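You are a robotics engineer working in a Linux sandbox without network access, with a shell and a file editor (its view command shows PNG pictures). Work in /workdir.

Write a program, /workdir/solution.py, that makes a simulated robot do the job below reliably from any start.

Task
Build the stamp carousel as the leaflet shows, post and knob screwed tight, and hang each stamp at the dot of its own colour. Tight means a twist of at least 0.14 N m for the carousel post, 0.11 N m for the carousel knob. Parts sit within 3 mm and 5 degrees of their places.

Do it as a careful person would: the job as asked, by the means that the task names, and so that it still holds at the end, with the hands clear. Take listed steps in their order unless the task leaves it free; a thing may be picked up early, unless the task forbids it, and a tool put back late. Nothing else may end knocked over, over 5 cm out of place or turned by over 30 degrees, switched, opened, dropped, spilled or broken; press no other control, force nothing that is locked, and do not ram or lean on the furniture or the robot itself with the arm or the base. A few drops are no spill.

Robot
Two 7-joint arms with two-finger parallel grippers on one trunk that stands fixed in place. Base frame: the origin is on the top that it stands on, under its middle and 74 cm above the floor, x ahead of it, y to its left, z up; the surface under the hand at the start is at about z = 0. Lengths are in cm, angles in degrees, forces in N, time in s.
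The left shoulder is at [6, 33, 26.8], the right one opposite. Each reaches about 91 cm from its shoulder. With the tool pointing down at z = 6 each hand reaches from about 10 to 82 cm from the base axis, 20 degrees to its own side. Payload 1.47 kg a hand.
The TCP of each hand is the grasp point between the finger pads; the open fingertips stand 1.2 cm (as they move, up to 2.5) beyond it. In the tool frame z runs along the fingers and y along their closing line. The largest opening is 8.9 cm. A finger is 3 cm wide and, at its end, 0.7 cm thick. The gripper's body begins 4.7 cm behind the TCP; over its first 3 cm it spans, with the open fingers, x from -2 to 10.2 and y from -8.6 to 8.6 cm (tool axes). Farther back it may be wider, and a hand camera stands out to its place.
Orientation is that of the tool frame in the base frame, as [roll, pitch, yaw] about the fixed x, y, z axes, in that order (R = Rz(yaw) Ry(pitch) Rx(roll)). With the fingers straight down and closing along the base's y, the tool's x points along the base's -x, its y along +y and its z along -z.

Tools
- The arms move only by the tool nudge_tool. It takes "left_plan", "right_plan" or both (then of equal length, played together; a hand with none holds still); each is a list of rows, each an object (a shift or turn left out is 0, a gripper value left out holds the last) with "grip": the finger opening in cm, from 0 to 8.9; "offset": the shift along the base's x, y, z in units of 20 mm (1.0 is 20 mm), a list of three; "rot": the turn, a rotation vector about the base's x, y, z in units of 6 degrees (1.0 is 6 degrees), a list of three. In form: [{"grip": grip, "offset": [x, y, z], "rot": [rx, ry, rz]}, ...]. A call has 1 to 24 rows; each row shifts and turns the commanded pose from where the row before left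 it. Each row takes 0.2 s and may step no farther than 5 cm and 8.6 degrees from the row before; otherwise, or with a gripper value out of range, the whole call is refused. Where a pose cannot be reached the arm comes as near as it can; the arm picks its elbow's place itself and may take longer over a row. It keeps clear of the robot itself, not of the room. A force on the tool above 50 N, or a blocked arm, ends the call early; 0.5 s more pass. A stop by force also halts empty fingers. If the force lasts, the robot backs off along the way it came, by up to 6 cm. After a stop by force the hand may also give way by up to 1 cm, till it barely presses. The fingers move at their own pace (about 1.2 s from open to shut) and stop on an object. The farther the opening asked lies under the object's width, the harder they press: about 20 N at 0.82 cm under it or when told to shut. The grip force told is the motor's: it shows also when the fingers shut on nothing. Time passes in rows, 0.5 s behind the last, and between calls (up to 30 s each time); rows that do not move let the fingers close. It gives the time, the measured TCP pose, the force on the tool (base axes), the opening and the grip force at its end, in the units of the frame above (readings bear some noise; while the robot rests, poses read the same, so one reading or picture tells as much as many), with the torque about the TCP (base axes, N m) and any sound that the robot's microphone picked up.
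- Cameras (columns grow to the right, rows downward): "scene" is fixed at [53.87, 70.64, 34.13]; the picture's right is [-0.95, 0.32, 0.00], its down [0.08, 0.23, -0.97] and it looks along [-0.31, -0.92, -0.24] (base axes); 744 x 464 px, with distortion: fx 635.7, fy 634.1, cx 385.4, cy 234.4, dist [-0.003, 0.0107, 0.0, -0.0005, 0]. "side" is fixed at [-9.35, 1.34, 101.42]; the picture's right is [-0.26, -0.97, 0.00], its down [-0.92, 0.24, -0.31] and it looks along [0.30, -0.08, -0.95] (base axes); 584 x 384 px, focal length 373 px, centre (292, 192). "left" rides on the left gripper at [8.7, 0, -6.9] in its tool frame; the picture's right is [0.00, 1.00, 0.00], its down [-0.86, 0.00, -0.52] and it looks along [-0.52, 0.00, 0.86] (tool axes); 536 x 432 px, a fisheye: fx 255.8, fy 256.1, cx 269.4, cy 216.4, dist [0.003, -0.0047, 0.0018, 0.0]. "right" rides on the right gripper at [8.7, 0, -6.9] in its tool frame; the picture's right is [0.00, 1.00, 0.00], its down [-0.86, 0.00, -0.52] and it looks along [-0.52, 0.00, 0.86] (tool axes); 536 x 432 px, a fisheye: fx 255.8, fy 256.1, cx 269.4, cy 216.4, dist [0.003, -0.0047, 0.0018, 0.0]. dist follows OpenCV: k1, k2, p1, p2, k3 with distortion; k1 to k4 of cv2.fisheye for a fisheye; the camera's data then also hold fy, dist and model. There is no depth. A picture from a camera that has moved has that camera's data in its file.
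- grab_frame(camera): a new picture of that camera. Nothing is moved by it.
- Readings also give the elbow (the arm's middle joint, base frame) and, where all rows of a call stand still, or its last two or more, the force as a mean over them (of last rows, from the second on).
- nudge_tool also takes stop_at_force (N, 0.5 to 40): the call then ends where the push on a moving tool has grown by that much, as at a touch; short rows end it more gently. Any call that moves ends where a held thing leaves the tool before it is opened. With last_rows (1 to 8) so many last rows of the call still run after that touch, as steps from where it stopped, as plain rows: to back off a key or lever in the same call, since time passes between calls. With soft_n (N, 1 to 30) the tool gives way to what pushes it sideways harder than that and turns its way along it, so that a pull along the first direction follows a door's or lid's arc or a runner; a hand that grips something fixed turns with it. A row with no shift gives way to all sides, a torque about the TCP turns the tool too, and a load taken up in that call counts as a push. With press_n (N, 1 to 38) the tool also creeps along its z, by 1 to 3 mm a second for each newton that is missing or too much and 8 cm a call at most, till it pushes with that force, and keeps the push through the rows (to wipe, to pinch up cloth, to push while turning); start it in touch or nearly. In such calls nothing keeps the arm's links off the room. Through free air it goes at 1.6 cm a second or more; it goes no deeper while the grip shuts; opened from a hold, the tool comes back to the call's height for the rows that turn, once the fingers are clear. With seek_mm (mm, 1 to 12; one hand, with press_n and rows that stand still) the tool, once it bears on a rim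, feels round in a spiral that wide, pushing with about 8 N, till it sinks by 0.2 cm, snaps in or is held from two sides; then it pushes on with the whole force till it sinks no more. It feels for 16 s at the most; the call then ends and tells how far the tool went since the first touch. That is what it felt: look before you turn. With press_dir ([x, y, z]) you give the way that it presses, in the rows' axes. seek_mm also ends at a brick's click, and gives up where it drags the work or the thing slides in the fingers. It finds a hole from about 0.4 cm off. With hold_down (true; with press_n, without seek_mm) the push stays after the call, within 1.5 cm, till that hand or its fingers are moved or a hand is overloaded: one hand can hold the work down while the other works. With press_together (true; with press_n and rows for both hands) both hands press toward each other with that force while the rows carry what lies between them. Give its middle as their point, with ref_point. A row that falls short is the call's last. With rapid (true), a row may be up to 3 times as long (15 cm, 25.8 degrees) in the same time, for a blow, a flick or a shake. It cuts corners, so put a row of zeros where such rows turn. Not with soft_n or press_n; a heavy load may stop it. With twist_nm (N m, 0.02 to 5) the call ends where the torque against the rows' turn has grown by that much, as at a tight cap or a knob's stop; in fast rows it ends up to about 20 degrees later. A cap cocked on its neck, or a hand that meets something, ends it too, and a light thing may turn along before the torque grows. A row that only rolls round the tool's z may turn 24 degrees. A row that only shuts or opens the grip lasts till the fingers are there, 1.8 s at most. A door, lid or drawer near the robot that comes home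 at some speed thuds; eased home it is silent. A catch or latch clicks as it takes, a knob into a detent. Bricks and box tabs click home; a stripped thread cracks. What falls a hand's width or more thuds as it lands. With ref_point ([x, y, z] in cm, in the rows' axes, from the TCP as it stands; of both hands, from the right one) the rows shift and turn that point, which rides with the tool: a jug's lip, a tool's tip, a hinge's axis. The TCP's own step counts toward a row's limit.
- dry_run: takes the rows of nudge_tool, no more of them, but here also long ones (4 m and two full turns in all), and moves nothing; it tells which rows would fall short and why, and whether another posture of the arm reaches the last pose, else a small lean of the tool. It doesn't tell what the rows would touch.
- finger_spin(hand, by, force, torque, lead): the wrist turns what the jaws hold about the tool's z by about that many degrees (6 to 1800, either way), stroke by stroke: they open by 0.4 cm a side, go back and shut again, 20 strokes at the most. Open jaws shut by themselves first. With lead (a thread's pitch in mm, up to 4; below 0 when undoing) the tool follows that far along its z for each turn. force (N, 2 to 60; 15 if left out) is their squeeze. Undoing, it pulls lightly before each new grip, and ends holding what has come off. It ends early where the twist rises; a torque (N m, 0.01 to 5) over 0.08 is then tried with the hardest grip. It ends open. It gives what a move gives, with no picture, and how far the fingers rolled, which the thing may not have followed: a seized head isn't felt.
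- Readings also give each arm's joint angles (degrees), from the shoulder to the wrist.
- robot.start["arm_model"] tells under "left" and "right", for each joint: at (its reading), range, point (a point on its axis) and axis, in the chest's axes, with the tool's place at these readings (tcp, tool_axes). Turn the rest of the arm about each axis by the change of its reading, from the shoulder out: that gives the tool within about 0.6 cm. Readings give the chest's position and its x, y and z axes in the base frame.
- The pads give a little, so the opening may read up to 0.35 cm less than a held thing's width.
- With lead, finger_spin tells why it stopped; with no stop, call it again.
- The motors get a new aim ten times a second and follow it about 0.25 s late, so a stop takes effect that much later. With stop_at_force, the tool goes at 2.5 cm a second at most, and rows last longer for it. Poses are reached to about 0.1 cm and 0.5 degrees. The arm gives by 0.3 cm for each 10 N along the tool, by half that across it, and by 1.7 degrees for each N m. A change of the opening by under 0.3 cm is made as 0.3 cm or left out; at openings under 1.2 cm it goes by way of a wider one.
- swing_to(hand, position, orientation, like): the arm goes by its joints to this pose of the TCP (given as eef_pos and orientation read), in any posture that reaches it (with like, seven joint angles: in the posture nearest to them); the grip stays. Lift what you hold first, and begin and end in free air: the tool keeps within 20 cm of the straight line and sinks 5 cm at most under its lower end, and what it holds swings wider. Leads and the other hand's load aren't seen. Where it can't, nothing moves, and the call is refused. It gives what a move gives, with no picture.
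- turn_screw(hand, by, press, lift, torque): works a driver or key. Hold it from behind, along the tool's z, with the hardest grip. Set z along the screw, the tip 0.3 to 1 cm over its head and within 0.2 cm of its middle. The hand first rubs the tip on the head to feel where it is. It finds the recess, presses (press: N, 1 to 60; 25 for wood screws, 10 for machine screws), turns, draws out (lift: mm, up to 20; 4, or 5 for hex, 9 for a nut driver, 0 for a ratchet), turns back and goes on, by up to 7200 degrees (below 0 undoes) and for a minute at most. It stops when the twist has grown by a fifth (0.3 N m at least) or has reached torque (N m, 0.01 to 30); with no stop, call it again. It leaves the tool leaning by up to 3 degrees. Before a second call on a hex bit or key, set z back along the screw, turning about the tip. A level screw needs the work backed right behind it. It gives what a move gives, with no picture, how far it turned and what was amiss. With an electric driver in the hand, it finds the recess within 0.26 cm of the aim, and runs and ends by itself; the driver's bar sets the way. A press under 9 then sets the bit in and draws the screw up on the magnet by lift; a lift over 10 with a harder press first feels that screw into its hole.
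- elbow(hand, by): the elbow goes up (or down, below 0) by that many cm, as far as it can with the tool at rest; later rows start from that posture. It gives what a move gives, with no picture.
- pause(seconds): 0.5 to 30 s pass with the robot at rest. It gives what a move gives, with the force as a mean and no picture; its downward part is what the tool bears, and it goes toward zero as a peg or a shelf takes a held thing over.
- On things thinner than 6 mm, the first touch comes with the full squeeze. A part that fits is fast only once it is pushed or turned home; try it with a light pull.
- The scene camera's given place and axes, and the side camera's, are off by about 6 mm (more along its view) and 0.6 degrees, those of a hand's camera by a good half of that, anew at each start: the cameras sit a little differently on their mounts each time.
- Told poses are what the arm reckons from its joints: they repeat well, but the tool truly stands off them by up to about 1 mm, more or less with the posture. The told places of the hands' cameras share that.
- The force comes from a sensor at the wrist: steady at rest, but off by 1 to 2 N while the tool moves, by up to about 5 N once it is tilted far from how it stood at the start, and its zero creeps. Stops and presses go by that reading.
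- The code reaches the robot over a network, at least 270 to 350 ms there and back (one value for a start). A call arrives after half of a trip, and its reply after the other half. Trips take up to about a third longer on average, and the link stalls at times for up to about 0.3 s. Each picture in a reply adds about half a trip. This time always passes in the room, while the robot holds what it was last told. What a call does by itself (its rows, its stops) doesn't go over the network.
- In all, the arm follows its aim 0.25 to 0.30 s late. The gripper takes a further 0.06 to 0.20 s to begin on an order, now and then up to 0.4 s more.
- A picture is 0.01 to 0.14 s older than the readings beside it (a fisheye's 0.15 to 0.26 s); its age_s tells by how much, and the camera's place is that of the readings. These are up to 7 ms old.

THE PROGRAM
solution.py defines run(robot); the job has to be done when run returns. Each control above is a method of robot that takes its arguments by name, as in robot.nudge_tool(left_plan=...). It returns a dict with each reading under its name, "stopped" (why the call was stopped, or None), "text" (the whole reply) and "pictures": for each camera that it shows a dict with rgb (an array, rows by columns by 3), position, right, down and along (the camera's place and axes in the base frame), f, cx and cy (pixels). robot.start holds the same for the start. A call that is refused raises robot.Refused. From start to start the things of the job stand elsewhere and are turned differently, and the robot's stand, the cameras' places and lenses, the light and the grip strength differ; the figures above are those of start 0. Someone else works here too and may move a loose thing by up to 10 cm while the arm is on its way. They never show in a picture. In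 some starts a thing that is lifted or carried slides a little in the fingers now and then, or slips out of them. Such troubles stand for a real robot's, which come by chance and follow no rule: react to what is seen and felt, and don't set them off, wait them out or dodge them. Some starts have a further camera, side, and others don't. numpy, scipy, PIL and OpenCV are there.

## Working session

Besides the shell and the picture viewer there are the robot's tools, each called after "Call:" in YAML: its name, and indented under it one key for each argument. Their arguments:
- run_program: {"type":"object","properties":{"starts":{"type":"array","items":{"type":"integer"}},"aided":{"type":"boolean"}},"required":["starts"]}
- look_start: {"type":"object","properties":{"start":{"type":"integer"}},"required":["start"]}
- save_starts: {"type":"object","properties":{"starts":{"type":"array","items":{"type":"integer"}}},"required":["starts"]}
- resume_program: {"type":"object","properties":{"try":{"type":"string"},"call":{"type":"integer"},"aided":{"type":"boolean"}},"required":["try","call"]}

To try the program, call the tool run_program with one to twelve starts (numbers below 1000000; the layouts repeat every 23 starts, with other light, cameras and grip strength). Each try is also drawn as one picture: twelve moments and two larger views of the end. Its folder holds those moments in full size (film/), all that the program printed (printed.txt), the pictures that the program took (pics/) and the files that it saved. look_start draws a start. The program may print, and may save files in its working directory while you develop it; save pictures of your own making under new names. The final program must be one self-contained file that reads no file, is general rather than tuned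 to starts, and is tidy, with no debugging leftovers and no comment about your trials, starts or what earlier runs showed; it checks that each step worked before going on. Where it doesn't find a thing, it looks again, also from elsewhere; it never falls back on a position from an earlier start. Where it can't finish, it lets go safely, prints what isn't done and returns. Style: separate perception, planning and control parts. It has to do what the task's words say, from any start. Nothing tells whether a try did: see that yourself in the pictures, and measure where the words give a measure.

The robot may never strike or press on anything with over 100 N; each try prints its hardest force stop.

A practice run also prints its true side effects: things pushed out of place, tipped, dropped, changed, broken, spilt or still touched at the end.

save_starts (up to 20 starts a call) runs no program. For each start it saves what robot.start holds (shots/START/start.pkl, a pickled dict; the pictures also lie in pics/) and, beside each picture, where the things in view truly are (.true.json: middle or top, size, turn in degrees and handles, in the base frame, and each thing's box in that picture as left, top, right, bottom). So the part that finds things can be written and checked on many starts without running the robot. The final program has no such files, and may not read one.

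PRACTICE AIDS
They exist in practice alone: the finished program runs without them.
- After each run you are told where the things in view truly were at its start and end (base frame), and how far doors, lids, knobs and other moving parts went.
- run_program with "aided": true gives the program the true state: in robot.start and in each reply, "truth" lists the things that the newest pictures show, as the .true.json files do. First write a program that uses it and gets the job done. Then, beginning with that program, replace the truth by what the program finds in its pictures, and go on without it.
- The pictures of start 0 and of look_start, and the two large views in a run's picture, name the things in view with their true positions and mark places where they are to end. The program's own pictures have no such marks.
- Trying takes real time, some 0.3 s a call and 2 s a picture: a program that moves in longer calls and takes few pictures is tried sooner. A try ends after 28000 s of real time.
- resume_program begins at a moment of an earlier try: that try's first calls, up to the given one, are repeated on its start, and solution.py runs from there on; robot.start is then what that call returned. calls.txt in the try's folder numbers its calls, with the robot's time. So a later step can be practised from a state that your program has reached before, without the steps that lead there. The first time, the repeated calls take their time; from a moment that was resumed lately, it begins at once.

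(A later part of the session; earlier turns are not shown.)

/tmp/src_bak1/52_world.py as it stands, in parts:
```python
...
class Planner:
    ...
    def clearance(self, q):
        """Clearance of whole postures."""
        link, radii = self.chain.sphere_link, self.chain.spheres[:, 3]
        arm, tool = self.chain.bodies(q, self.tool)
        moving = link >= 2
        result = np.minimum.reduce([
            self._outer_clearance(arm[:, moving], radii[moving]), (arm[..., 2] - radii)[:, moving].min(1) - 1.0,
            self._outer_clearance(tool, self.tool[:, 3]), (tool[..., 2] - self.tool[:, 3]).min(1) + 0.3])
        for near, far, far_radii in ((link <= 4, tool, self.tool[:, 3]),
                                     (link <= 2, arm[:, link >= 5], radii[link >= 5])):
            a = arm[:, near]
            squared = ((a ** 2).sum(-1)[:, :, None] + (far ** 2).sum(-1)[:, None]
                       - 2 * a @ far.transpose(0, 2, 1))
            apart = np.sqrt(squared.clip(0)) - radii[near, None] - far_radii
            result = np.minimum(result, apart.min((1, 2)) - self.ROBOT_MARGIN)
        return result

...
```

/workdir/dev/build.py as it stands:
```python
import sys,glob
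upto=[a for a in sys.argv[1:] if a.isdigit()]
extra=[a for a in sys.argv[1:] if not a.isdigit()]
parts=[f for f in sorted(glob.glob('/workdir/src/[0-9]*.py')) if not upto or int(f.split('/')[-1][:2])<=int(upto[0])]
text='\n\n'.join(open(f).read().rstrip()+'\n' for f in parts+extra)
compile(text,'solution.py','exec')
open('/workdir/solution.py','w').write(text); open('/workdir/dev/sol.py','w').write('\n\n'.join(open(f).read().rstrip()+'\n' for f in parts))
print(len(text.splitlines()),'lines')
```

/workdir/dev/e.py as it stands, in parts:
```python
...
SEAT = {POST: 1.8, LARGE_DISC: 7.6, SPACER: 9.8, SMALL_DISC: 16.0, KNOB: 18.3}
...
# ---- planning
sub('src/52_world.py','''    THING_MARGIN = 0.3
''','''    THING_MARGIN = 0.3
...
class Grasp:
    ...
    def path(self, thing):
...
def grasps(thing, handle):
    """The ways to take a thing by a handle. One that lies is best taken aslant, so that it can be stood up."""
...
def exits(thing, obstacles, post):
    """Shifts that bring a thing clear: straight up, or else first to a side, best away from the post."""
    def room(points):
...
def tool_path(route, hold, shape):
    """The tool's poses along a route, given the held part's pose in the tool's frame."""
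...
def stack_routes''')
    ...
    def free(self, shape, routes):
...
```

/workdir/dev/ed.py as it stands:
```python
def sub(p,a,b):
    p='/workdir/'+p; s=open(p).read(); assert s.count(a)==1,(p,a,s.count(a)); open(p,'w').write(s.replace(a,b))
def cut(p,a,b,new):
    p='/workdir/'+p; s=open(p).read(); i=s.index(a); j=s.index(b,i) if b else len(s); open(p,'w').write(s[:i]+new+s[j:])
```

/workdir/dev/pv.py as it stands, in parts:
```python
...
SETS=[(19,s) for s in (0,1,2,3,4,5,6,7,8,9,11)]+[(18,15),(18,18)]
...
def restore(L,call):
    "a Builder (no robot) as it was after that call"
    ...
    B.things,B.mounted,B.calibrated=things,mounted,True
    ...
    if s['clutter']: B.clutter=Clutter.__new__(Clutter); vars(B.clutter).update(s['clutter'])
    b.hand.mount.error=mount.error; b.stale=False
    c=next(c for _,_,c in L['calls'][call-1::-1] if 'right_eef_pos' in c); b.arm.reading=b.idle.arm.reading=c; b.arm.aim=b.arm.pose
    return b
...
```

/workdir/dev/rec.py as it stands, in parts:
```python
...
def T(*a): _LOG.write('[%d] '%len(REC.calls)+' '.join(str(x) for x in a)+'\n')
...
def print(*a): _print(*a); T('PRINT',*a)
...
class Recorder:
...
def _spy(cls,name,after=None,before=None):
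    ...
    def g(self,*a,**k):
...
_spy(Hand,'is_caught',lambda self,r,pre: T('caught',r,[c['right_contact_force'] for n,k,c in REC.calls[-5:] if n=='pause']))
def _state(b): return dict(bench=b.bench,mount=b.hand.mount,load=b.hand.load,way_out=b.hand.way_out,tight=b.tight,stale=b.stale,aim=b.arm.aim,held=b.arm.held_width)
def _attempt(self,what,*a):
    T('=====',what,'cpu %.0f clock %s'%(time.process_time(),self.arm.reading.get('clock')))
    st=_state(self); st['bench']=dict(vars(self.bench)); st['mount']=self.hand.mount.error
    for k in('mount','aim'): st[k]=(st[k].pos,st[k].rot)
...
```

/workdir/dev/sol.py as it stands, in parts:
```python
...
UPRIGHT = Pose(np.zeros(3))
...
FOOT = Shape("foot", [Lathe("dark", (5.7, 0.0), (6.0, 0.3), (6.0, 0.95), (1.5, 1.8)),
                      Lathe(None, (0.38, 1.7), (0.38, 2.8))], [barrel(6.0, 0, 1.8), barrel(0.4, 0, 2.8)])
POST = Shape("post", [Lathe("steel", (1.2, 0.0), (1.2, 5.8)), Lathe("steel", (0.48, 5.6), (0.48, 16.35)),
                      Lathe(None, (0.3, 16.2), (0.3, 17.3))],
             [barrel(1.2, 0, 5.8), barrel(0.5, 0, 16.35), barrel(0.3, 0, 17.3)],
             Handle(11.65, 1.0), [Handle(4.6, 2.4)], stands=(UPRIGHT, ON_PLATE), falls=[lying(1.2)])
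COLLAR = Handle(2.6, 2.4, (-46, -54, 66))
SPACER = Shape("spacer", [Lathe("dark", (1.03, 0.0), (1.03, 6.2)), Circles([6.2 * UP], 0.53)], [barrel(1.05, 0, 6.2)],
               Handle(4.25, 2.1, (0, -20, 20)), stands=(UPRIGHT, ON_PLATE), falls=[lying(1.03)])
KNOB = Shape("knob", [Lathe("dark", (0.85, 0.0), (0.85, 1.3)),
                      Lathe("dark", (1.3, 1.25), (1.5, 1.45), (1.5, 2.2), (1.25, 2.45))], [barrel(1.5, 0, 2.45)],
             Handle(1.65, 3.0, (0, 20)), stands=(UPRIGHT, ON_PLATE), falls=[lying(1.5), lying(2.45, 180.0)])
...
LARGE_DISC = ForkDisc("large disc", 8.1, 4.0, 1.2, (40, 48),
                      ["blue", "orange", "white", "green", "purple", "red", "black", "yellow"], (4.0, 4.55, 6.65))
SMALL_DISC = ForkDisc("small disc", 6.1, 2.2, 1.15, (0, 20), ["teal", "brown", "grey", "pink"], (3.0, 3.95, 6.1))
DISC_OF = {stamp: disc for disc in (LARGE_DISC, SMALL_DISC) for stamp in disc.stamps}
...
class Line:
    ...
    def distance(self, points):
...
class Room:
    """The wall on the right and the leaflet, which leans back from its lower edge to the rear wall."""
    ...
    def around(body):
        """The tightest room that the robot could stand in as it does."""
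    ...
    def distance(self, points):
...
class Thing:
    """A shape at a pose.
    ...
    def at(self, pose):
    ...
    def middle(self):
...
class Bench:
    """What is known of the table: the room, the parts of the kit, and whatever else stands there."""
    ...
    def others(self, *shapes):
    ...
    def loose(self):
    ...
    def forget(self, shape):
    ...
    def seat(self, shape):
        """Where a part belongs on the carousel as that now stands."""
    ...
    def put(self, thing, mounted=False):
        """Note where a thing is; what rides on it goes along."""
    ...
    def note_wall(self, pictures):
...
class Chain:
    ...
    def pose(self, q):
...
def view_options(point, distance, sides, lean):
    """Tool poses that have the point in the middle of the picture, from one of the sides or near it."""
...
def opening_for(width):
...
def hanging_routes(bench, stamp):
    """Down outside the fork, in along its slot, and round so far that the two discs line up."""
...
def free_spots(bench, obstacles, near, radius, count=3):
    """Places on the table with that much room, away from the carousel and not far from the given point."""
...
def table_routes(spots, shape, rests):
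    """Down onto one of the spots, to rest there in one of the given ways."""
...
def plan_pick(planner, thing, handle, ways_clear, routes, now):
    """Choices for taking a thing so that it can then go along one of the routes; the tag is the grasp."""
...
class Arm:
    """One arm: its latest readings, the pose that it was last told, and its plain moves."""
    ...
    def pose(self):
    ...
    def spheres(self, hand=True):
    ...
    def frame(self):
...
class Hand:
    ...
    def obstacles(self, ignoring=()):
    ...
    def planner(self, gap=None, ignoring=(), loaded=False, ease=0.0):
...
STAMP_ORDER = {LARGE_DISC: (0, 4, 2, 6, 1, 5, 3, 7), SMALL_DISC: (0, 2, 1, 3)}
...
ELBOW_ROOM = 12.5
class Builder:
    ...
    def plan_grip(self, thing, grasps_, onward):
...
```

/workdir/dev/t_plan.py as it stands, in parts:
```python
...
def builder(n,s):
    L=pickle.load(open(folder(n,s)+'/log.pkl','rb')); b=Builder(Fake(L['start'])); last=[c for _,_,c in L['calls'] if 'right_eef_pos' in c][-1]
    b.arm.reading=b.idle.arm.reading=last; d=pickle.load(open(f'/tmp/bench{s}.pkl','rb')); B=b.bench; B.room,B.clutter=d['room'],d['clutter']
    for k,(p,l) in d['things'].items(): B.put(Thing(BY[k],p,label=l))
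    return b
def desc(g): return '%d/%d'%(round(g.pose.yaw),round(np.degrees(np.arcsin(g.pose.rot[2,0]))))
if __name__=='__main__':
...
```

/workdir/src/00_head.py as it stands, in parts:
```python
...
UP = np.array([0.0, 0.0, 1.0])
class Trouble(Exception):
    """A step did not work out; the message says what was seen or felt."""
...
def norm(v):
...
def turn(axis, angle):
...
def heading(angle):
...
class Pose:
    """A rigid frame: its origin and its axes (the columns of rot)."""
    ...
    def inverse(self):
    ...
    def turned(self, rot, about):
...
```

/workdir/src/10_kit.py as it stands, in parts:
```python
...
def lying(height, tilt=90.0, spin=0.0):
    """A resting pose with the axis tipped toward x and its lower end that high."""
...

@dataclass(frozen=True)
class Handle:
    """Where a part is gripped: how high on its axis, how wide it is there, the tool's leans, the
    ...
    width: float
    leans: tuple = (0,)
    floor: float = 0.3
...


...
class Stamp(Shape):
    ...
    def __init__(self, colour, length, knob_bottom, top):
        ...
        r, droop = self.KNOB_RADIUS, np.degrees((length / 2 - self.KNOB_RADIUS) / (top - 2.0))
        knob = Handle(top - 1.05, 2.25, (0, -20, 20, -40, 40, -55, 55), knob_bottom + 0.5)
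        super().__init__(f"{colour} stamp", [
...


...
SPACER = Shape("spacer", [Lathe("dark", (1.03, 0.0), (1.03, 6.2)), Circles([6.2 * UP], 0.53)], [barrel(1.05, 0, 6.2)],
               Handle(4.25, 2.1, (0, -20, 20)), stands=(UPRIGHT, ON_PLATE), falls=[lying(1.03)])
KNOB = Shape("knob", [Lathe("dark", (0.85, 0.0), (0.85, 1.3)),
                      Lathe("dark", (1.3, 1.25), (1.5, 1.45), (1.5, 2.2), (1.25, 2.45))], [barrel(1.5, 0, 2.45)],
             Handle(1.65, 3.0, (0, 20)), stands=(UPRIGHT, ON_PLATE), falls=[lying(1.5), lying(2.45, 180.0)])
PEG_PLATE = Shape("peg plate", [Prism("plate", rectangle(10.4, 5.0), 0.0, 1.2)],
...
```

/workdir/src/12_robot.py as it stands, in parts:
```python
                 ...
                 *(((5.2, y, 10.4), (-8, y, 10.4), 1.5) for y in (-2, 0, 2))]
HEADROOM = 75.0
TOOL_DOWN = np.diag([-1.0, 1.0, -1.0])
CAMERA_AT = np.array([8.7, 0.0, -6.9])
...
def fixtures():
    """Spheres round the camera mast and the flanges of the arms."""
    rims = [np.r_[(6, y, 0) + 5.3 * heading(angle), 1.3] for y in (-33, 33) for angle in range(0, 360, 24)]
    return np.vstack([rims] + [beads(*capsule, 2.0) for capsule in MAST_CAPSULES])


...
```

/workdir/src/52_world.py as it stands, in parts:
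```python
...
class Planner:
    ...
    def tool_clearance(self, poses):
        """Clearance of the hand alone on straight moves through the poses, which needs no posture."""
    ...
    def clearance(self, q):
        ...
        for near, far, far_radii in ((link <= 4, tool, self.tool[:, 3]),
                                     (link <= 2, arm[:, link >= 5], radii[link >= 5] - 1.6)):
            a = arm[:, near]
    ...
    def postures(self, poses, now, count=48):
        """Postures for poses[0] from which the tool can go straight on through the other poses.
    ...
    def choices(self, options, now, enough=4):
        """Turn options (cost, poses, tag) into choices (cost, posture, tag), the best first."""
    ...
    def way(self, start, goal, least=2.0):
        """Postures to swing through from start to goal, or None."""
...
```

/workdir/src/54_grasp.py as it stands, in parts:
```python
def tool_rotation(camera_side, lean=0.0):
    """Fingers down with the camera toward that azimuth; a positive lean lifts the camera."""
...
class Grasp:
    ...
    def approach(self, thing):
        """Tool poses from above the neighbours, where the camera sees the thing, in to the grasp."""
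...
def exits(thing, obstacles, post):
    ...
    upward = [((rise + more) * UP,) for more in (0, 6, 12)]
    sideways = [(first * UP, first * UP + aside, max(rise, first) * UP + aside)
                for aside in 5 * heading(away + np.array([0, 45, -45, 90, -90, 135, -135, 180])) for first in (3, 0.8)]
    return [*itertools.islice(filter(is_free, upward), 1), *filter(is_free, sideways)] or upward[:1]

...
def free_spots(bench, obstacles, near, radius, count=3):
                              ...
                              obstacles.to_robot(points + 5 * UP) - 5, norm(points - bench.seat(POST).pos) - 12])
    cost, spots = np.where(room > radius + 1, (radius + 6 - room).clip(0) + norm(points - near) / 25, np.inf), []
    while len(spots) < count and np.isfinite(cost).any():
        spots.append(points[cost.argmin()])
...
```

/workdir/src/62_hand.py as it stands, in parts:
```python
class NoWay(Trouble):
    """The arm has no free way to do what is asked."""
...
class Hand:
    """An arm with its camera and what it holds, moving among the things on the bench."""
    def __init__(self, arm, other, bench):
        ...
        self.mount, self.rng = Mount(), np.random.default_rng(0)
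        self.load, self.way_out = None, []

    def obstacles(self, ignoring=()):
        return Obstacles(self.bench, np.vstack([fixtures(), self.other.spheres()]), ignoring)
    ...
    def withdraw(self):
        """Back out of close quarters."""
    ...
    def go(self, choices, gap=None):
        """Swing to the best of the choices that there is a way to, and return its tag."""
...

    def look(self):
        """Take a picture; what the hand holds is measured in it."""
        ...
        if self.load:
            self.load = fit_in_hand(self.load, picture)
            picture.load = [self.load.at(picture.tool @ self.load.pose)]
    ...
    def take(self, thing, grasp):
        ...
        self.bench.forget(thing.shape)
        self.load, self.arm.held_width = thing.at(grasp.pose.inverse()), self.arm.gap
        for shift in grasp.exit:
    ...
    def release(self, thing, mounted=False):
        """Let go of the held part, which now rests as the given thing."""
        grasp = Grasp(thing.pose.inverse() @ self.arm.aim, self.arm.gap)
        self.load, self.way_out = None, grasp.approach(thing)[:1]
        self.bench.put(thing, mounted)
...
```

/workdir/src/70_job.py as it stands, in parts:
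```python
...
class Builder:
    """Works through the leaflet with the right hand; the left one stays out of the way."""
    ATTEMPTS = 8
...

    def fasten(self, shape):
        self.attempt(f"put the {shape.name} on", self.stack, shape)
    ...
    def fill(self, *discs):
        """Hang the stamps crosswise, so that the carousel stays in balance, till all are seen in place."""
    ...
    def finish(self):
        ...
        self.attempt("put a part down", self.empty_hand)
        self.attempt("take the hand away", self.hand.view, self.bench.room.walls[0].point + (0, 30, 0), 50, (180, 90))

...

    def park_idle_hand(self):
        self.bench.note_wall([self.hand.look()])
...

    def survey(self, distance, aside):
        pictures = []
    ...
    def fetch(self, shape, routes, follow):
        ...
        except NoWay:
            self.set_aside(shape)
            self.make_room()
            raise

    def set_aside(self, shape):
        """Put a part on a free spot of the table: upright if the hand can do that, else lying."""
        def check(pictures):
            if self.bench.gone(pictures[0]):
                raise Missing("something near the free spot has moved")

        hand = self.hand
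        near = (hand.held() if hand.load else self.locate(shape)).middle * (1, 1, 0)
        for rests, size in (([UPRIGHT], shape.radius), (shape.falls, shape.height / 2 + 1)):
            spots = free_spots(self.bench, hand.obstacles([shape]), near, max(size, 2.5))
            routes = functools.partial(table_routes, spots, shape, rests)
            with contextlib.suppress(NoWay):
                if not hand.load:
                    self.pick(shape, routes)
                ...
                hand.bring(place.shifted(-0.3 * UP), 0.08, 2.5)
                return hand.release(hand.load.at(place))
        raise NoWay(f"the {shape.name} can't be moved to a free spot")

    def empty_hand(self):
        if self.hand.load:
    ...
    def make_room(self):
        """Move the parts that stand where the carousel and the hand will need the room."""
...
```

```bash
cd /workdir && python3 - <<'EOF'
import sys; sys.path.insert(0,'dev')
from ed import *
sub('src/52_world.py','radii[link >= 5] - 1.6))','radii[link >= 5]))')
cut('dev/t_plan.py','def desc',None,'''def desc(g): return '%d/%d%s'%(round(g.pose.yaw),round(np.degrees(np.arctan2(g.pose.rot[2,0],-g.pose.rot[2,2]))),'s' if len(g.exit)>1 else '')
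def plan(b,shape,routes,now):
    t=b.bench.things[shape]; ex=exits(t,b.hand.obstacles([shape]),b.bench.things[FOOT].pose.pos); fr=b.free(shape,routes)
    return next(filter(None,(plan_pick(b.hand.planner(opening_for(h.width),[shape]),t,h,ex,fr,now) for h in t.handles)),[])
def spare(b,shape,rests=[UPRIGHT]):
    return table_routes(free_spots(b.bench,b.hand.obstacles([shape]),b.bench.things[shape].middle*(1,1,0),max(2.5,shape.radius if rests[0] is UPRIGHT else shape.height/2+1)),shape,rests)
if __name__=='__main__':
  for n,s in SETS[int(sys.argv[1]):int(sys.argv[2])]:
    b=builder(n,s); B=b.bench; out=[]; t0=time.time(); now=b.arm.joints
    def pick(shape,routes,quiet=True):
        global now
        t=time.time(); ch=plan(b,shape,routes,now)
        if not ch:
            ch=plan(b,shape,spare(b,shape),now)
            return '%s NONE at %s d%.0f wall %.0f -> %s'%(shape.name[:5],B.things[shape].pose.pos[:2].round(),norm(B.things[shape].pose.pos-(6,-33,0)),B.room.walls[0].distance(B.things[shape].pose.pos),desc(ch[0][2]) if ch else 'NEVER')
        w=b.hand.planner(shape.handle.width+1.7).way(now,ch[0][1]); now=ch[0][1]
        if quiet and w and len(w)<4 and ch[0][0]<5 and len(ch[0][2].exit)==1 and time.time()-t<8: return ''
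        return '%s %s %.1f%s %.0fs'%(shape.name[:3],desc(ch[0][2]),ch[0][0],'' if w and len(w)<4 else ' way%s'%(w and len(w)),time.time()-t)
    c=B.things[FOOT].pose.pos
    for sh in B.loose():
        if norm((B.things[sh].middle-c)[:2])<ELBOW_ROOM and sh not in (POST,LARGE_DISC):
            r=spare(b,sh); out.append('aside:'+pick(sh,r)); B.put(B.things[sh].at(r[0][-1]))
    for sh in [POST,LARGE_DISC,*[LARGE_DISC.stamps[k] for k in STAMP_ORDER[LARGE_DISC]],SPACER,SMALL_DISC,KNOB,*SMALL_DISC.stamps]:
        out.append(pick(sh,stack_routes(B,sh) if sh in SEAT else hanging_routes(B,sh))); B.forget(sh); B.put(Thing(sh,B.seat(sh)),True)
        if sh is POST:
            t=B.things[POST]; sw=lambda g,a:g.turned(turn(UP,-a),t.pose.pos)
            ch=b.plan_grip(t,grasps(t,COLLAR),lambda g:[sw(g,12),sw(g,24)]); out.append('collar '+(desc(ch[0][2])+' %.1f'%ch[0][0] if ch else 'NONE'))
    t1=time.time()
    if len(sys.argv)>3:
        for sh in list(DISC_OF)[::2]: out.append('re:'+pick(sh,hanging_routes(B,sh),False))
        out.append('views '+str([bool(b.hand.planner().choices(view_options(c+10.3*UP,23,[a],-15),now,2)) for a in range(0,360,60)]))
    print(s,'%.0fs'%(t1-t0),' | '.join(o for o in out if o))
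''')
EOF
python3 dev/build.py dev/rec.py && cd dev && (timeout 550 python3 t_plan.py 0 6 r > /tmp/a.txt 2>&1 & timeout 550 python3 t_plan.py 6 13 > /tmp/b.txt 2>&1; wait; cat /tmp/a.txt /tmp/b.txt)
```

```text
2294 lines
0 25s aside: | collar 120/-46 1.3 | pur 165/0 6.3 1s | whi -165/0 8.3 way7 2s | kno -120/0 4.3 way4 1s | bro 0/0 5.3 3s | grey  NONE at [8. 1.] d34 wall 54 -> NEVER | pin 165/0 5.3 way4 1s | re:blu 0/-20s 7.0 way6 1s | re:whi 0/-20s 6.1 1s | re:pur 0/-20s 9.2 1s | re:bla 0/-20s 7.4 way5 1s | re:tea 0/0s 4.7 1s | re:gre 180/0s 4.6 1s | views [True, True, True, True, True, True]
1 23s aside: | collar 120/-46 1.4 | whi 30/-55 8.2 way6 2s | bro -15/0 6.8 wayNone 3s | gre 180/0 3.3 way5 1s | pin 0/0 3.5 way4 1s | re:blu 0/-20s 6.4 1s | re:whi 0/-20s 6.3 1s | re:pur 0/-20s 7.3 1s | re:bla 0/-20s 7.3 way4 1s | re:tea 0/0s 4.9 1s | re:gre 180/0s 4.6 1s | views [True, True, True, True, True, True]
2 19s aside: | collar 90/-46 1.5 | pur -150/0 6.2 1s | whi -15/-20 6.0 1s | sma -60/0 3.1 way5 1s | gre -165/-20 4.5 way4 1s | pin 180/-20 5.2 1s | re:blu 0/-20s 6.6 1s | re:whi 0/-20s 6.2 1s | re:pur 0/-20s 7.5 1s | re:bla 0/-20s 6.9 way4 1s | re:tea 0/0s 5.0 1s | re:gre 180/0s 4.7 1s | views [True, True, True, True, True, True]
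3 27s aside: | aside: | collar 60/-46 1.3 | pur -15/0 7.2 1s | whi 135/40 9.6 wayNone 4s | bla 15/0 3.6 way6 3s | ora -15/0 5.6 1s | gre 15/0 6.0 1s | spa 15/0 6.8 way5 1s | sma 105/0 2.7 way4 1s | kno -30/0 5.6 1s | bro 0/0 3.7 way4 1s | gre 0/-40 8.2 1s | re:blu 0/-20s 6.5 way4 1s | re:whi 0/-20s 6.1 1s | re:purpl NONE at [ 27. -25.] d23 wall 39 -> NEVER | re:bla 0/-20s 7.0 1s | re:tea 0/0s 4.7 1s | re:gre 180/0s 6.6 1s | views [True, True, True, True, True, True]
4 21s aside:kno 165/0 5.9 1s | collar 75/-46 1.4 | blu 165/0 5.0 2s | pur 75/-20 11.1 way4 1s | whi -150/0 5.6 1s | ora -15/0 5.5 way4 1s | space NONE at [ 18. -31.] d12 wall 35 -> NEVER | re:blu 0/-20s 6.5 1s | re:whi 0/-20s 6.1 1s | re:pur 0/-20s 9.9 wayNone 3s | re:bla 0/-20s 6.9 wayNone 4s | re:tea 0/0s 4.9 1s | re:gre 0/0s 5.7 1s | views [True, True, True, True, True, True]
5 20s collar 105/-46 1.3 | pur 15/0 6.0 way5 2s | whi -15/-20 5.8 1s | bla -165/0 3.5 way4 1s | gre -15/0 4.8 way4 1s | kno -60/0 5.0 way6 2s | tea 180/0 3.1 way4 1s | gre 0/0 2.7 way4 1s | pin 0/0 5.3 1s | re:blu 0/-20s 7.1 1s | re:whi 0/-20s 6.1 1s | re:pur 0/-20s 9.0 1s | re:bla 0/-20s 6.6 way5 1s | re:tea 0/0s 4.9 2s | re:gre 180/0s 4.6 1s | views [True, True, True, True, True, True]
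6 20s aside: | collar 90/-46 1.4 | blu -15/0 5.0 2s | whi -30/-20 6.2 1s | brown NONE at [ 14. -28.] d9 wall 20 -> -150/-55
7 21s aside: | collar 75/-46 1.3 | pur -15/0 7.5 1s | whi 165/0 7.4 1s | bla -165/0 4.4 way5 2s | ora -30/-40 6.1 1s | red 15/0 5.3 1s | gre -165/0 5.7 1s | yel -165/0 3.7 way4 1s | kno 105/0 6.6 1s | bro 165/0 5.0 way5 1s | gre 180/0 4.5 way4 1s | pin -165/0 5.0 way4 1s
8 22s aside: | aside: | collar 105/-46 1.3 | pur 15/0 5.5 way4 2s | whi 45/-40 7.9 1s | bla -165/0 2.8 way4 2s | gre -165/0 5.2 1s | bro -165/0 7.8 1s | gre -15/0 3.3 way4 1s | pin 30/-40 6.9 1s
9 21s aside: | collar 90/-46 1.4 | pur 15/0 7.3 1s | whi 15/0 5.1 1s | bla -15/0 3.4 way4 2s | yel -15/0 3.1 way4 1s | kno 180/0 4.9 way4 1s | pin 165/0 6.9 way4 1s
11 22s aside: | aside: | collar 60/-46 1.2 | lar 150/40 7.1 1s | pur 105/-40 8.2 1s | whi -165/0 5.4 way4 2s | bla -15/0 4.5 way4 1s | ora 0/-40 5.8 1s | yel 15/0 6.2 1s | spa -165/0 3.9 way4 2s | kno 90/0 5.8 way4 1s | tea 0/0 3.5 way4 2s | bro 0/0 3.2 way7 1s | gre -165/0 6.6 1s
15 26s aside: | aside: | aside: | collar 45/-46 1.2 | pur -15/0 5.2 way4 2s | whi 15/0 4.3 way4 2s | bla -165/0 6.6 1s | ora 0/-20 6.4 2s | gre -15/0 5.1 way4 2s | yel 30/0 5.4 way5 2s | kno 60/0 5.3 1s | bro 180/-40 6.5 way4 1s | gre 15/40 7.0 way4 1s
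18 22s aside: | aside: | collar 30/-46 1.6 | blu -165/0 4.7 way4 1s | whi -15/0 6.2 1s | bro 180/0 6.0 way4 1s | pin 0/0 5.3 2s
```

```bash
cd /workdir/dev && cat > t_why.py <<'EOF'
from t_plan import *
def setup(s,upto):
    n=dict((b,a) for a,b in SETS)[s]; b=builder(n,s); B=b.bench
    for sh in [POST,LARGE_DISC,*[LARGE_DISC.stamps[k] for k in STAMP_ORDER[LARGE_DISC]],SPACER,SMALL_DISC,KNOB,*SMALL_DISC.stamps]:
        if sh.name.startswith(upto): return b,sh
        B.forget(sh); B.put(Thing(sh,B.seat(sh)),True)
if __name__=='__main__':
  for s,name in ((0,'grey'),(4,'spacer'),(1,'brown'),(3,'white'),(6,'brown')):
    b,sh=setup(s,name); B=b.bench; t=B.things[sh]; ob=b.hand.obstacles([sh]); ex=exits(t,ob,B.things[FOOT].pose.pos)
    print(s,name,t.pose.pos,'foot',B.things[FOOT].pose.pos,'exits',len(ex),[len(e) for e in ex[:2]],'near',[(o.shape.name,round(norm(o.pose.pos-t.pose.pos))) for o in B.others(sh) if norm(o.pose.pos-t.pose.pos)<16],'clutter %.1f'%B.clutter.distance(t.middle[None])[0],'left',b.idle.arm.pose.pos)
    for H in (b.hand,b.idle):
        pl=H.planner(opening_for(sh.handle.width),[sh]); G=grasps(t,replace(sh.handle,leans=(0,-20,20,-40,40,-55,55,70)))
        if H is b.idle: pl.obstacles.spheres=fixtures()
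        c=np.array([pl.tool_clearance(g.path(t)) for g in G]); out=[]
        for g in [G[i] for i in np.argsort(-c)[:40] if c[i]>0]:
            P=pl.postures(g.path(t),H.arm.joints)
            if P: out.append('%s %.1f/%.1f'%(desc(g),pl.tool_clearance(g.path(t)),P[0][0]))
        print('   ',H.arm.side,'best tool %.2f n %d'%(c.max(),(c>0).sum()),len(out),out[:8])
EOF
python3 t_why.py
```

```text
0 grey [8.07 1.06 0.  ] foot [ 36.04 -13.7   -0.  ] exits 11 [1, 3] near [] clutter 2.7 left [29.98 49.99 35.98]
    right best tool 0.59 n 10 10 ['-45/70 0.6/1.9', '135/-55 0.4/1.8', '-45/55 0.4/1.7', '-30/70 0.4/2.5', '-45/40 0.1/1.7', '135/-40 0.1/1.8', '-60/70 0.1/2.0', '-15/70 0.1/3.9']
    left best tool 0.59 n 10 9 ['-45/70 0.6/1.9', '135/-55 0.4/1.8', '-45/55 0.4/2.0', '-30/70 0.4/2.7', '-45/40 0.1/1.9', '135/-40 0.1/2.1', '-60/70 0.1/2.0', '150/-55 0.0/2.6']
4 spacer [ 17.52 -31.18   0.  ] foot [ 36.58 -21.44  -0.  ] exits 16 [1, 3] near [('knob', 15), ('red stamp', 16)] clutter 21.7 left [30.09 49.95 35.98]
    right best tool 1.95 n 46 38 ['165/55 1.9/1.3', '150/70 1.9/2.0', '0/-20 1.8/3.7', '-15/-20 1.7/4.0', '-15/-40 1.7/1.5', '165/40 1.7/2.5', '-150/40 1.7/1.7', '135/70 1.6/2.1']
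    left best tool 4.81 n 163 25 ['15/40 4.8/3.1', '0/40 4.4/1.2', '15/20 4.4/1.2', '-165/-20 4.4/1.1', '0/20 4.3/1.1', '180/-20 4.3/1.0', '-15/40 4.3/1.1', '-165/20 4.1/1.0']
1 brown [ 21.91 -29.16   0.  ] foot [31.12 -3.54 -0.  ] exits 17 [1, 3] near [('pink stamp', 14)] clutter 10.6 left [30.01 50.01 35.99]
    right best tool 6.17 n 110 38 ['30/40 6.2/1.9', '45/40 6.2/2.4', '-165/-20 6.2/2.1', '-150/-20 6.2/2.5', '-135/-20 6.1/1.8', '-75/-20 5.4/4.2', '-150/-40 5.3/0.8', '30/55 5.2/1.2']
    left best tool 6.17 n 150 38 ['-165/40 6.2/1.1', '180/40 6.2/1.1', '-150/40 6.2/1.1', '165/40 6.2/1.2', '45/40 6.2/1.2', '-135/40 6.2/1.2', '150/40 6.2/1.3', '-120/40 6.2/2.3']
3 white [  4.73 -45.18   0.  ] foot [ 33.68 -24.85  -0.  ] exits 17 [1, 3] near [] clutter 10.2 left [29.98 50.02 35.98]
    right best tool 2.50 n 47 22 ['0/-20 2.2/4.2', '15/-20 2.0/4.4', '45/-20 1.9/5.9', '-105/55 1.9/2.8', '-45/-20 1.8/6.3', '120/40 1.7/2.4', '135/40 1.7/3.5', '60/-40 1.7/4.7']
    left best tool 6.55 n 153 20 ['0/40 6.5/1.3', '15/40 6.4/1.3', '0/20 6.2/1.6', '180/-20 6.2/3.0', '-15/40 6.1/1.3', '-165/-20 6.0/2.1', '15/20 6.0/1.5', '165/-20 5.7/1.9']
6 brown [ 13.78 -27.78  -0.  ] foot [25.82 -4.22 -0.  ] exits 13 [1, 3] near [('pink stamp', 14)] clutter 3.4 left [30.01 50.01 35.98]
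    right best tool 0.93 n 5 5 ['30/70 0.9/2.7', '30/55 0.6/4.5', '-150/-55 0.6/1.4', '-150/-40 0.4/2.3', '15/55 0.0/3.7']
    left best tool 3.65 n 157 34 ['45/40 3.6/1.0', '60/20 3.4/1.0', '-120/-20 3.4/1.1', '-135/-20 3.4/1.1', '45/20 3.4/1.0', '60/40 3.3/1.1', '-135/20 3.3/1.5', '45/-20 3.3/1.3']
```

```bash
cd /workdir/dev && cat > t_why2.py <<'EOF'
from t_why import *
b,sh=setup(0,'grey'); B=b.bench; t=B.things[sh]; ob=b.hand.obstacles([sh]); ex=exits(t,ob,B.things[FOOT].pose.pos)
pl=b.hand.planner(opening_for(sh.handle.width),[sh]); R=spare(b,sh); print(len(R),len(b.free(sh,R)),R[0][-1].pos)
for g in grasps(t,sh.handle):
    if pl.tool_clearance(g.path(t))>0:
        print(desc(g),'follow',max(pl.tool_clearance(tool_path(r,g.pose.inverse(),sh)) for r in R),np.array([pl.tool_clearance(replace(g,exit=e).path(t)) for e in ex]))
print([e[-1] for e in ex])
print([(c[0],desc(c[2])) for c in plan(b,sh,R,b.arm.joints)])
EOF
python3 t_why2.py
```

```text
24 24 [20.    1.75  0.  ]
135/-40 follow 5.32349725799096 [-2.12 -1.74 -1.29 -1.74 -0.36 -1.74 -0.79 -1.74 -0.36 -1.74 -0.36]
135/-55 follow 1.8492291982780773 [-1.82 -1.81 -1.2  -1.81 -0.12 -1.81 -0.69 -1.81 -0.12 -1.81 -0.12]
150/-55 follow 1.8492291982780773 [-2.28 -2.25 -0.63 -2.25 -0.47 -2.25 -0.93 -2.25 -0.47 -2.25 -0.47]
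-45/40 follow 6.1678720938228 [-2.12 -1.74 -1.29 -1.74 -0.36 -1.74 -0.79 -1.74 -0.36 -1.74 -0.36]
-45/55 follow 6.122653055576988 [-1.82 -1.81 -1.2  -1.81 -0.12 -1.81 -0.69 -1.81 -0.12 -1.81 -0.12]
-30/55 follow 6.122653055576988 [-2.28 -2.25 -0.63 -2.25 -0.47 -2.25 -0.93 -2.25 -0.47 -2.25 -0.47]
[array([0.  , 0.  , 7.85]), array([-1.48,  4.78,  7.85]), array([-1.48,  4.78,  7.85]), array([2.33, 4.42, 7.85]), array([2.33, 4.42, 7.85]), array([ 1.48, -4.78,  7.85]), array([ 1.48, -4.78,  7.85]), array([4.78, 1.48, 7.85]), array([4.78, 1.48, 7.85]), array([ 4.42, -2.33,  7.85]), array([ 4.42, -2.33,  7.85])]
[]
```

```bash
cd /workdir && cat > dev/e.py <<'EOF'
from ed import *
sub('src/54_grasp.py','for first in (3, 0.8)]','for first in (3, 0.8, 0.3)]')
sub('src/54_grasp.py','''    sideways = [(first * UP, first * UP + aside, max(rise, first) * UP + aside)
                for aside in 5 * heading(away + np.array([0, 45, -45, 90, -90, 135, -135, 180])) for first in (3, 0.8, 0.3)]''','''    sideways = [(first * UP, first * UP + aside, max(rise, first) * UP + aside)
                for aside in 5 * heading(away + np.array([0, 45, -45, 90, -90, 135, -135, 180]))
                for first in (3, 0.8, 0.3)]''')
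sub('src/54_grasp.py','''    cost, spots = np.where(room > radius + 1, (radius + 6 - room).clip(0) + norm(points - near) / 25, np.inf), []
''','''    cramped = (radius + 6 - room).clip(0) + (22 - norm(points - RIGHT_FLANGE)).clip(0) / 3
    cost, spots = np.where(room > radius + 1, cramped + norm(points - near) / 25, np.inf), []
''')
sub('src/12_robot.py','HEADROOM = 75.0\n','RIGHT_FLANGE = np.array([6.0, -33.0, 0.0])\nHEADROOM = 75.0\n')
sub('src/12_robot.py','''np.r_[(6, y, 0) + 5.3 * heading(angle), 1.3] for y in (-33, 33) for angle in range(0, 360, 24)]''','''np.r_[RIGHT_FLANGE * (1, side, 1) + 5.3 * heading(angle), 1.3]
            for side in (1, -1) for angle in range(0, 360, 24)]''')
sub('src/10_kit.py','''@dataclass(frozen=True)
class Handle''','''ANY_LEAN = (0, -20, 20, -40, 40, -55, 55)


@dataclass(frozen=True)
class Handle''')
sub('src/10_kit.py','leans: tuple = (0,)','leans: tuple = ANY_LEAN')
sub('src/10_kit.py','Handle(top - 1.05, 2.25, (0, -20, 20, -40, 40, -55, 55), knob_bottom + 0.5)','Handle(top - 1.05, 2.25, floor=knob_bottom + 0.5)')
sub('src/10_kit.py','Handle(4.25, 2.1, (0, -20, 20))','Handle(4.25, 2.1)')
sub('src/10_kit.py','Handle(1.65, 3.0, (0, 20))','Handle(1.65, 3.0, ANY_LEAN[:5])')
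H='src/62_hand.py'
sub(H,'''        self.load, self.way_out = None, []

''','''        self.home = np.array([36.0, 50.0 if arm.side == "left" else arm.pose.pos[1], 36.0])
        self._load, self.way_out = None, []

    @property
    def load(self):
        """What the fingers hold, in the tool's frame."""
        return self._load if self.arm.held_width else None

''')
sub(H,'''    def look(self):''','''    def park(self):
        self.withdraw()
        options = [(0.0, [Pose(self.home - (back, 0, 0), tool_rotation(side))], None)
                   for back in (6, 0) for side in (180, 225, 135)]
        self.go(self.planner(loaded=True).choices(options, self.arm.joints))

    def look(self):''')
sub(H,'self.load = fit_in_hand','self._load = fit_in_hand')
sub(H,'self.load, self.arm.held_width = thing','self._load, self.arm.held_width = thing')
sub(H,'self.load, self.way_out = None, grasp.approach(thing)[:1]','self.way_out = grasp.approach(thing)[:1]')
J='src/70_job.py'
cut(J,'    """Works through the leaflet','    def fasten','''    """Works through the leaflet with the right hand; the left one only fetches what the right can't get at."""
    ATTEMPTS = 8

    def __init__(self, robot):
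        right, left = Arm(robot, "right"), Arm(robot, "left")
        self.bench = Bench(Room.around(right.spheres()))
        self.right, self.left = Hand(right, left, self.bench), Hand(left, right, self.bench)
        self.hand, self.tight, self.stale = self.left, set(), True

    @property
    def arm(self):
        return self.hand.arm

    # ---- The course of the job

    def build(self):
        self.bench.note_wall([self.right.look()])
        self.attempt("make room round the foot", self.make_room)
        self.fasten(POST)
        self.attempt("put the large disc on", self.stack, LARGE_DISC)
        self.fill(LARGE_DISC)
        self.attempt("put the spacer on", self.stack, SPACER)
        self.attempt("put the small disc on", self.stack, SMALL_DISC)
        self.fasten(KNOB)
        self.fill(SMALL_DISC, LARGE_DISC)

    def attempt(self, what, step, *arguments):
        """Do a step, and after any trouble back out, take stock if need be, and try again."""
        for _ in range(self.ATTEMPTS):
            try:
                self.work_with(self.right)
                return step(*arguments)
            except Trouble as trouble:
                print(f"Trying to {what}: {trouble}.")
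                self.stale |= isinstance(trouble, (Missing, Dropped))
        raise Trouble(f"could not {what}")

    def work_with(self, hand):
        """Make this the working hand; the other one is emptied and taken out of the way."""
        if hand is not self.hand:
            self.empty_hand()
            self.hand.park()
            self.hand = hand

''')
sub(J,'''self.hand.view, self.bench.room.walls[0].point + (0, 30, 0), 50, (180, 90))''','self.right.park)')
cut(J,'    def park_idle_hand','    def survey','')
sub(J,'''            self.set_aside(shape)
            self.make_room()
            raise

    def set_aside(self, shape):
        """Put a part on a free spot of the table: upright if the hand can do that, else lying."""
''','''            self.set_aside(shape)
            self.make_room()
            raise

    def set_aside(self, shape):
        """Move a part to a free spot of the table, with the left hand if the right can't take it."""
        moved = self.move_to_free_spot(shape)
        if not moved and not self.hand.load:
            self.work_with(self.left)
            moved = self.move_to_free_spot(shape)
            self.work_with(self.right)
        if not moved:
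            raise NoWay(f"the {shape.name} can't be moved to a free spot")

    def move_to_free_spot(self, shape):
        """Put a part down in the open, upright or else lying, and tell whether the hand had a way to."""
''')
sub(J,'''                return hand.release(hand.load.at(place))
        raise NoWay(f"the {shape.name} can't be moved to a free spot")
''','''                hand.release(hand.load.at(place))
                return True
        return False
''')
sub('dev/pv.py',"b.hand.mount.error=mount.error; b.stale=False","b.hand=b.right; b.hand.mount.error=mount.error; b.stale=False")
sub('dev/pv.py',"b.arm.reading=b.idle.arm.reading=c","b.arm.reading=b.left.arm.reading=c")
sub('dev/t_plan.py',"b.arm.reading=b.idle.arm.reading=last","b.hand=b.right; b.arm.reading=b.left.arm.reading=last")
sub('dev/rec.py',"st['mount']=self.hand.mount.error","st['mount']=self.right.mount.error")
sub('dev/rec.py',"def _state(b)","_spy(Builder,'work_with',None,lambda self,h: h is not self.hand and T('work with',h.arm.side))\ndef _state(b)")
EOF
python3 dev/e.py && python3 dev/build.py dev/rec.py && cd dev && (timeout 550 python3 t_plan.py 0 4 > /tmp/a.txt 2>&1 & timeout 550 python3 t_plan.py 4 7 > /tmp/b.txt 2>&1; wait; cat /tmp/a.txt /tmp/b.txt)
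```

```text
2329 lines
0 28s aside: | collar 120/-46 1.3 | pur 165/0 6.3 1s | whi -165/0 8.3 way7 2s | kno -120/0 4.3 way4 2s | bro 0/0 5.3 3s | grey  NONE at [8. 1.] d34 wall 54 -> 135/-55s | pin 0/0 5.0 1s
1 27s aside: | collar 120/-46 1.4 | whi 30/-55 8.2 way6 2s | bro -15/0 6.8 wayNone 3s | gre 180/0 3.3 way5 1s | pin 0/0 3.5 way4 2s
2 23s aside: | collar 90/-46 1.5 | pur -150/0 6.2 1s | whi -15/-20 6.0 1s | sma -60/0 3.1 way5 1s | gre -165/-20 4.5 way4 1s | pin 180/-20 5.2 1s
3 28s aside: | aside: | collar 60/-46 1.3 | pur -15/0 7.2 1s | whi 135/40 9.6 wayNone 4s | bla 15/0 3.6 way6 3s | ora -15/0 5.6 1s | gre 15/0 6.0 1s | spa 15/0 6.8 way5 2s | sma 105/0 2.7 way4 1s | kno -30/0 5.6 1s | bro 0/0 3.7 way4 1s | gre 0/-40 8.2 1s
4 24s aside:kno 165/0 5.9 1s | collar 75/-46 1.4 | blu 165/0 5.0 1s | pur 75/-20 11.1 way4 1s | whi -150/0 5.6 1s | ora -15/0 5.5 way4 1s | spa -15/-40 5.5 1s | tea 0/0 4.4 way4 2s
5 24s collar 105/-46 1.3 | pur 15/0 6.0 way5 2s | whi -15/-20 5.8 1s | bla -165/0 3.5 way4 2s | gre -15/0 4.8 way4 1s | kno -60/0 5.0 way6 2s | tea 180/0 3.1 way4 1s | gre 0/0 2.7 way4 1s | pin 0/0 5.3 1s
6 23s aside: | collar 90/-46 1.4 | blu -15/0 5.0 2s | whi -30/-20 6.2 1s | brown NONE at [ 14. -28.] d9 wall 20 -> -150/-55
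```

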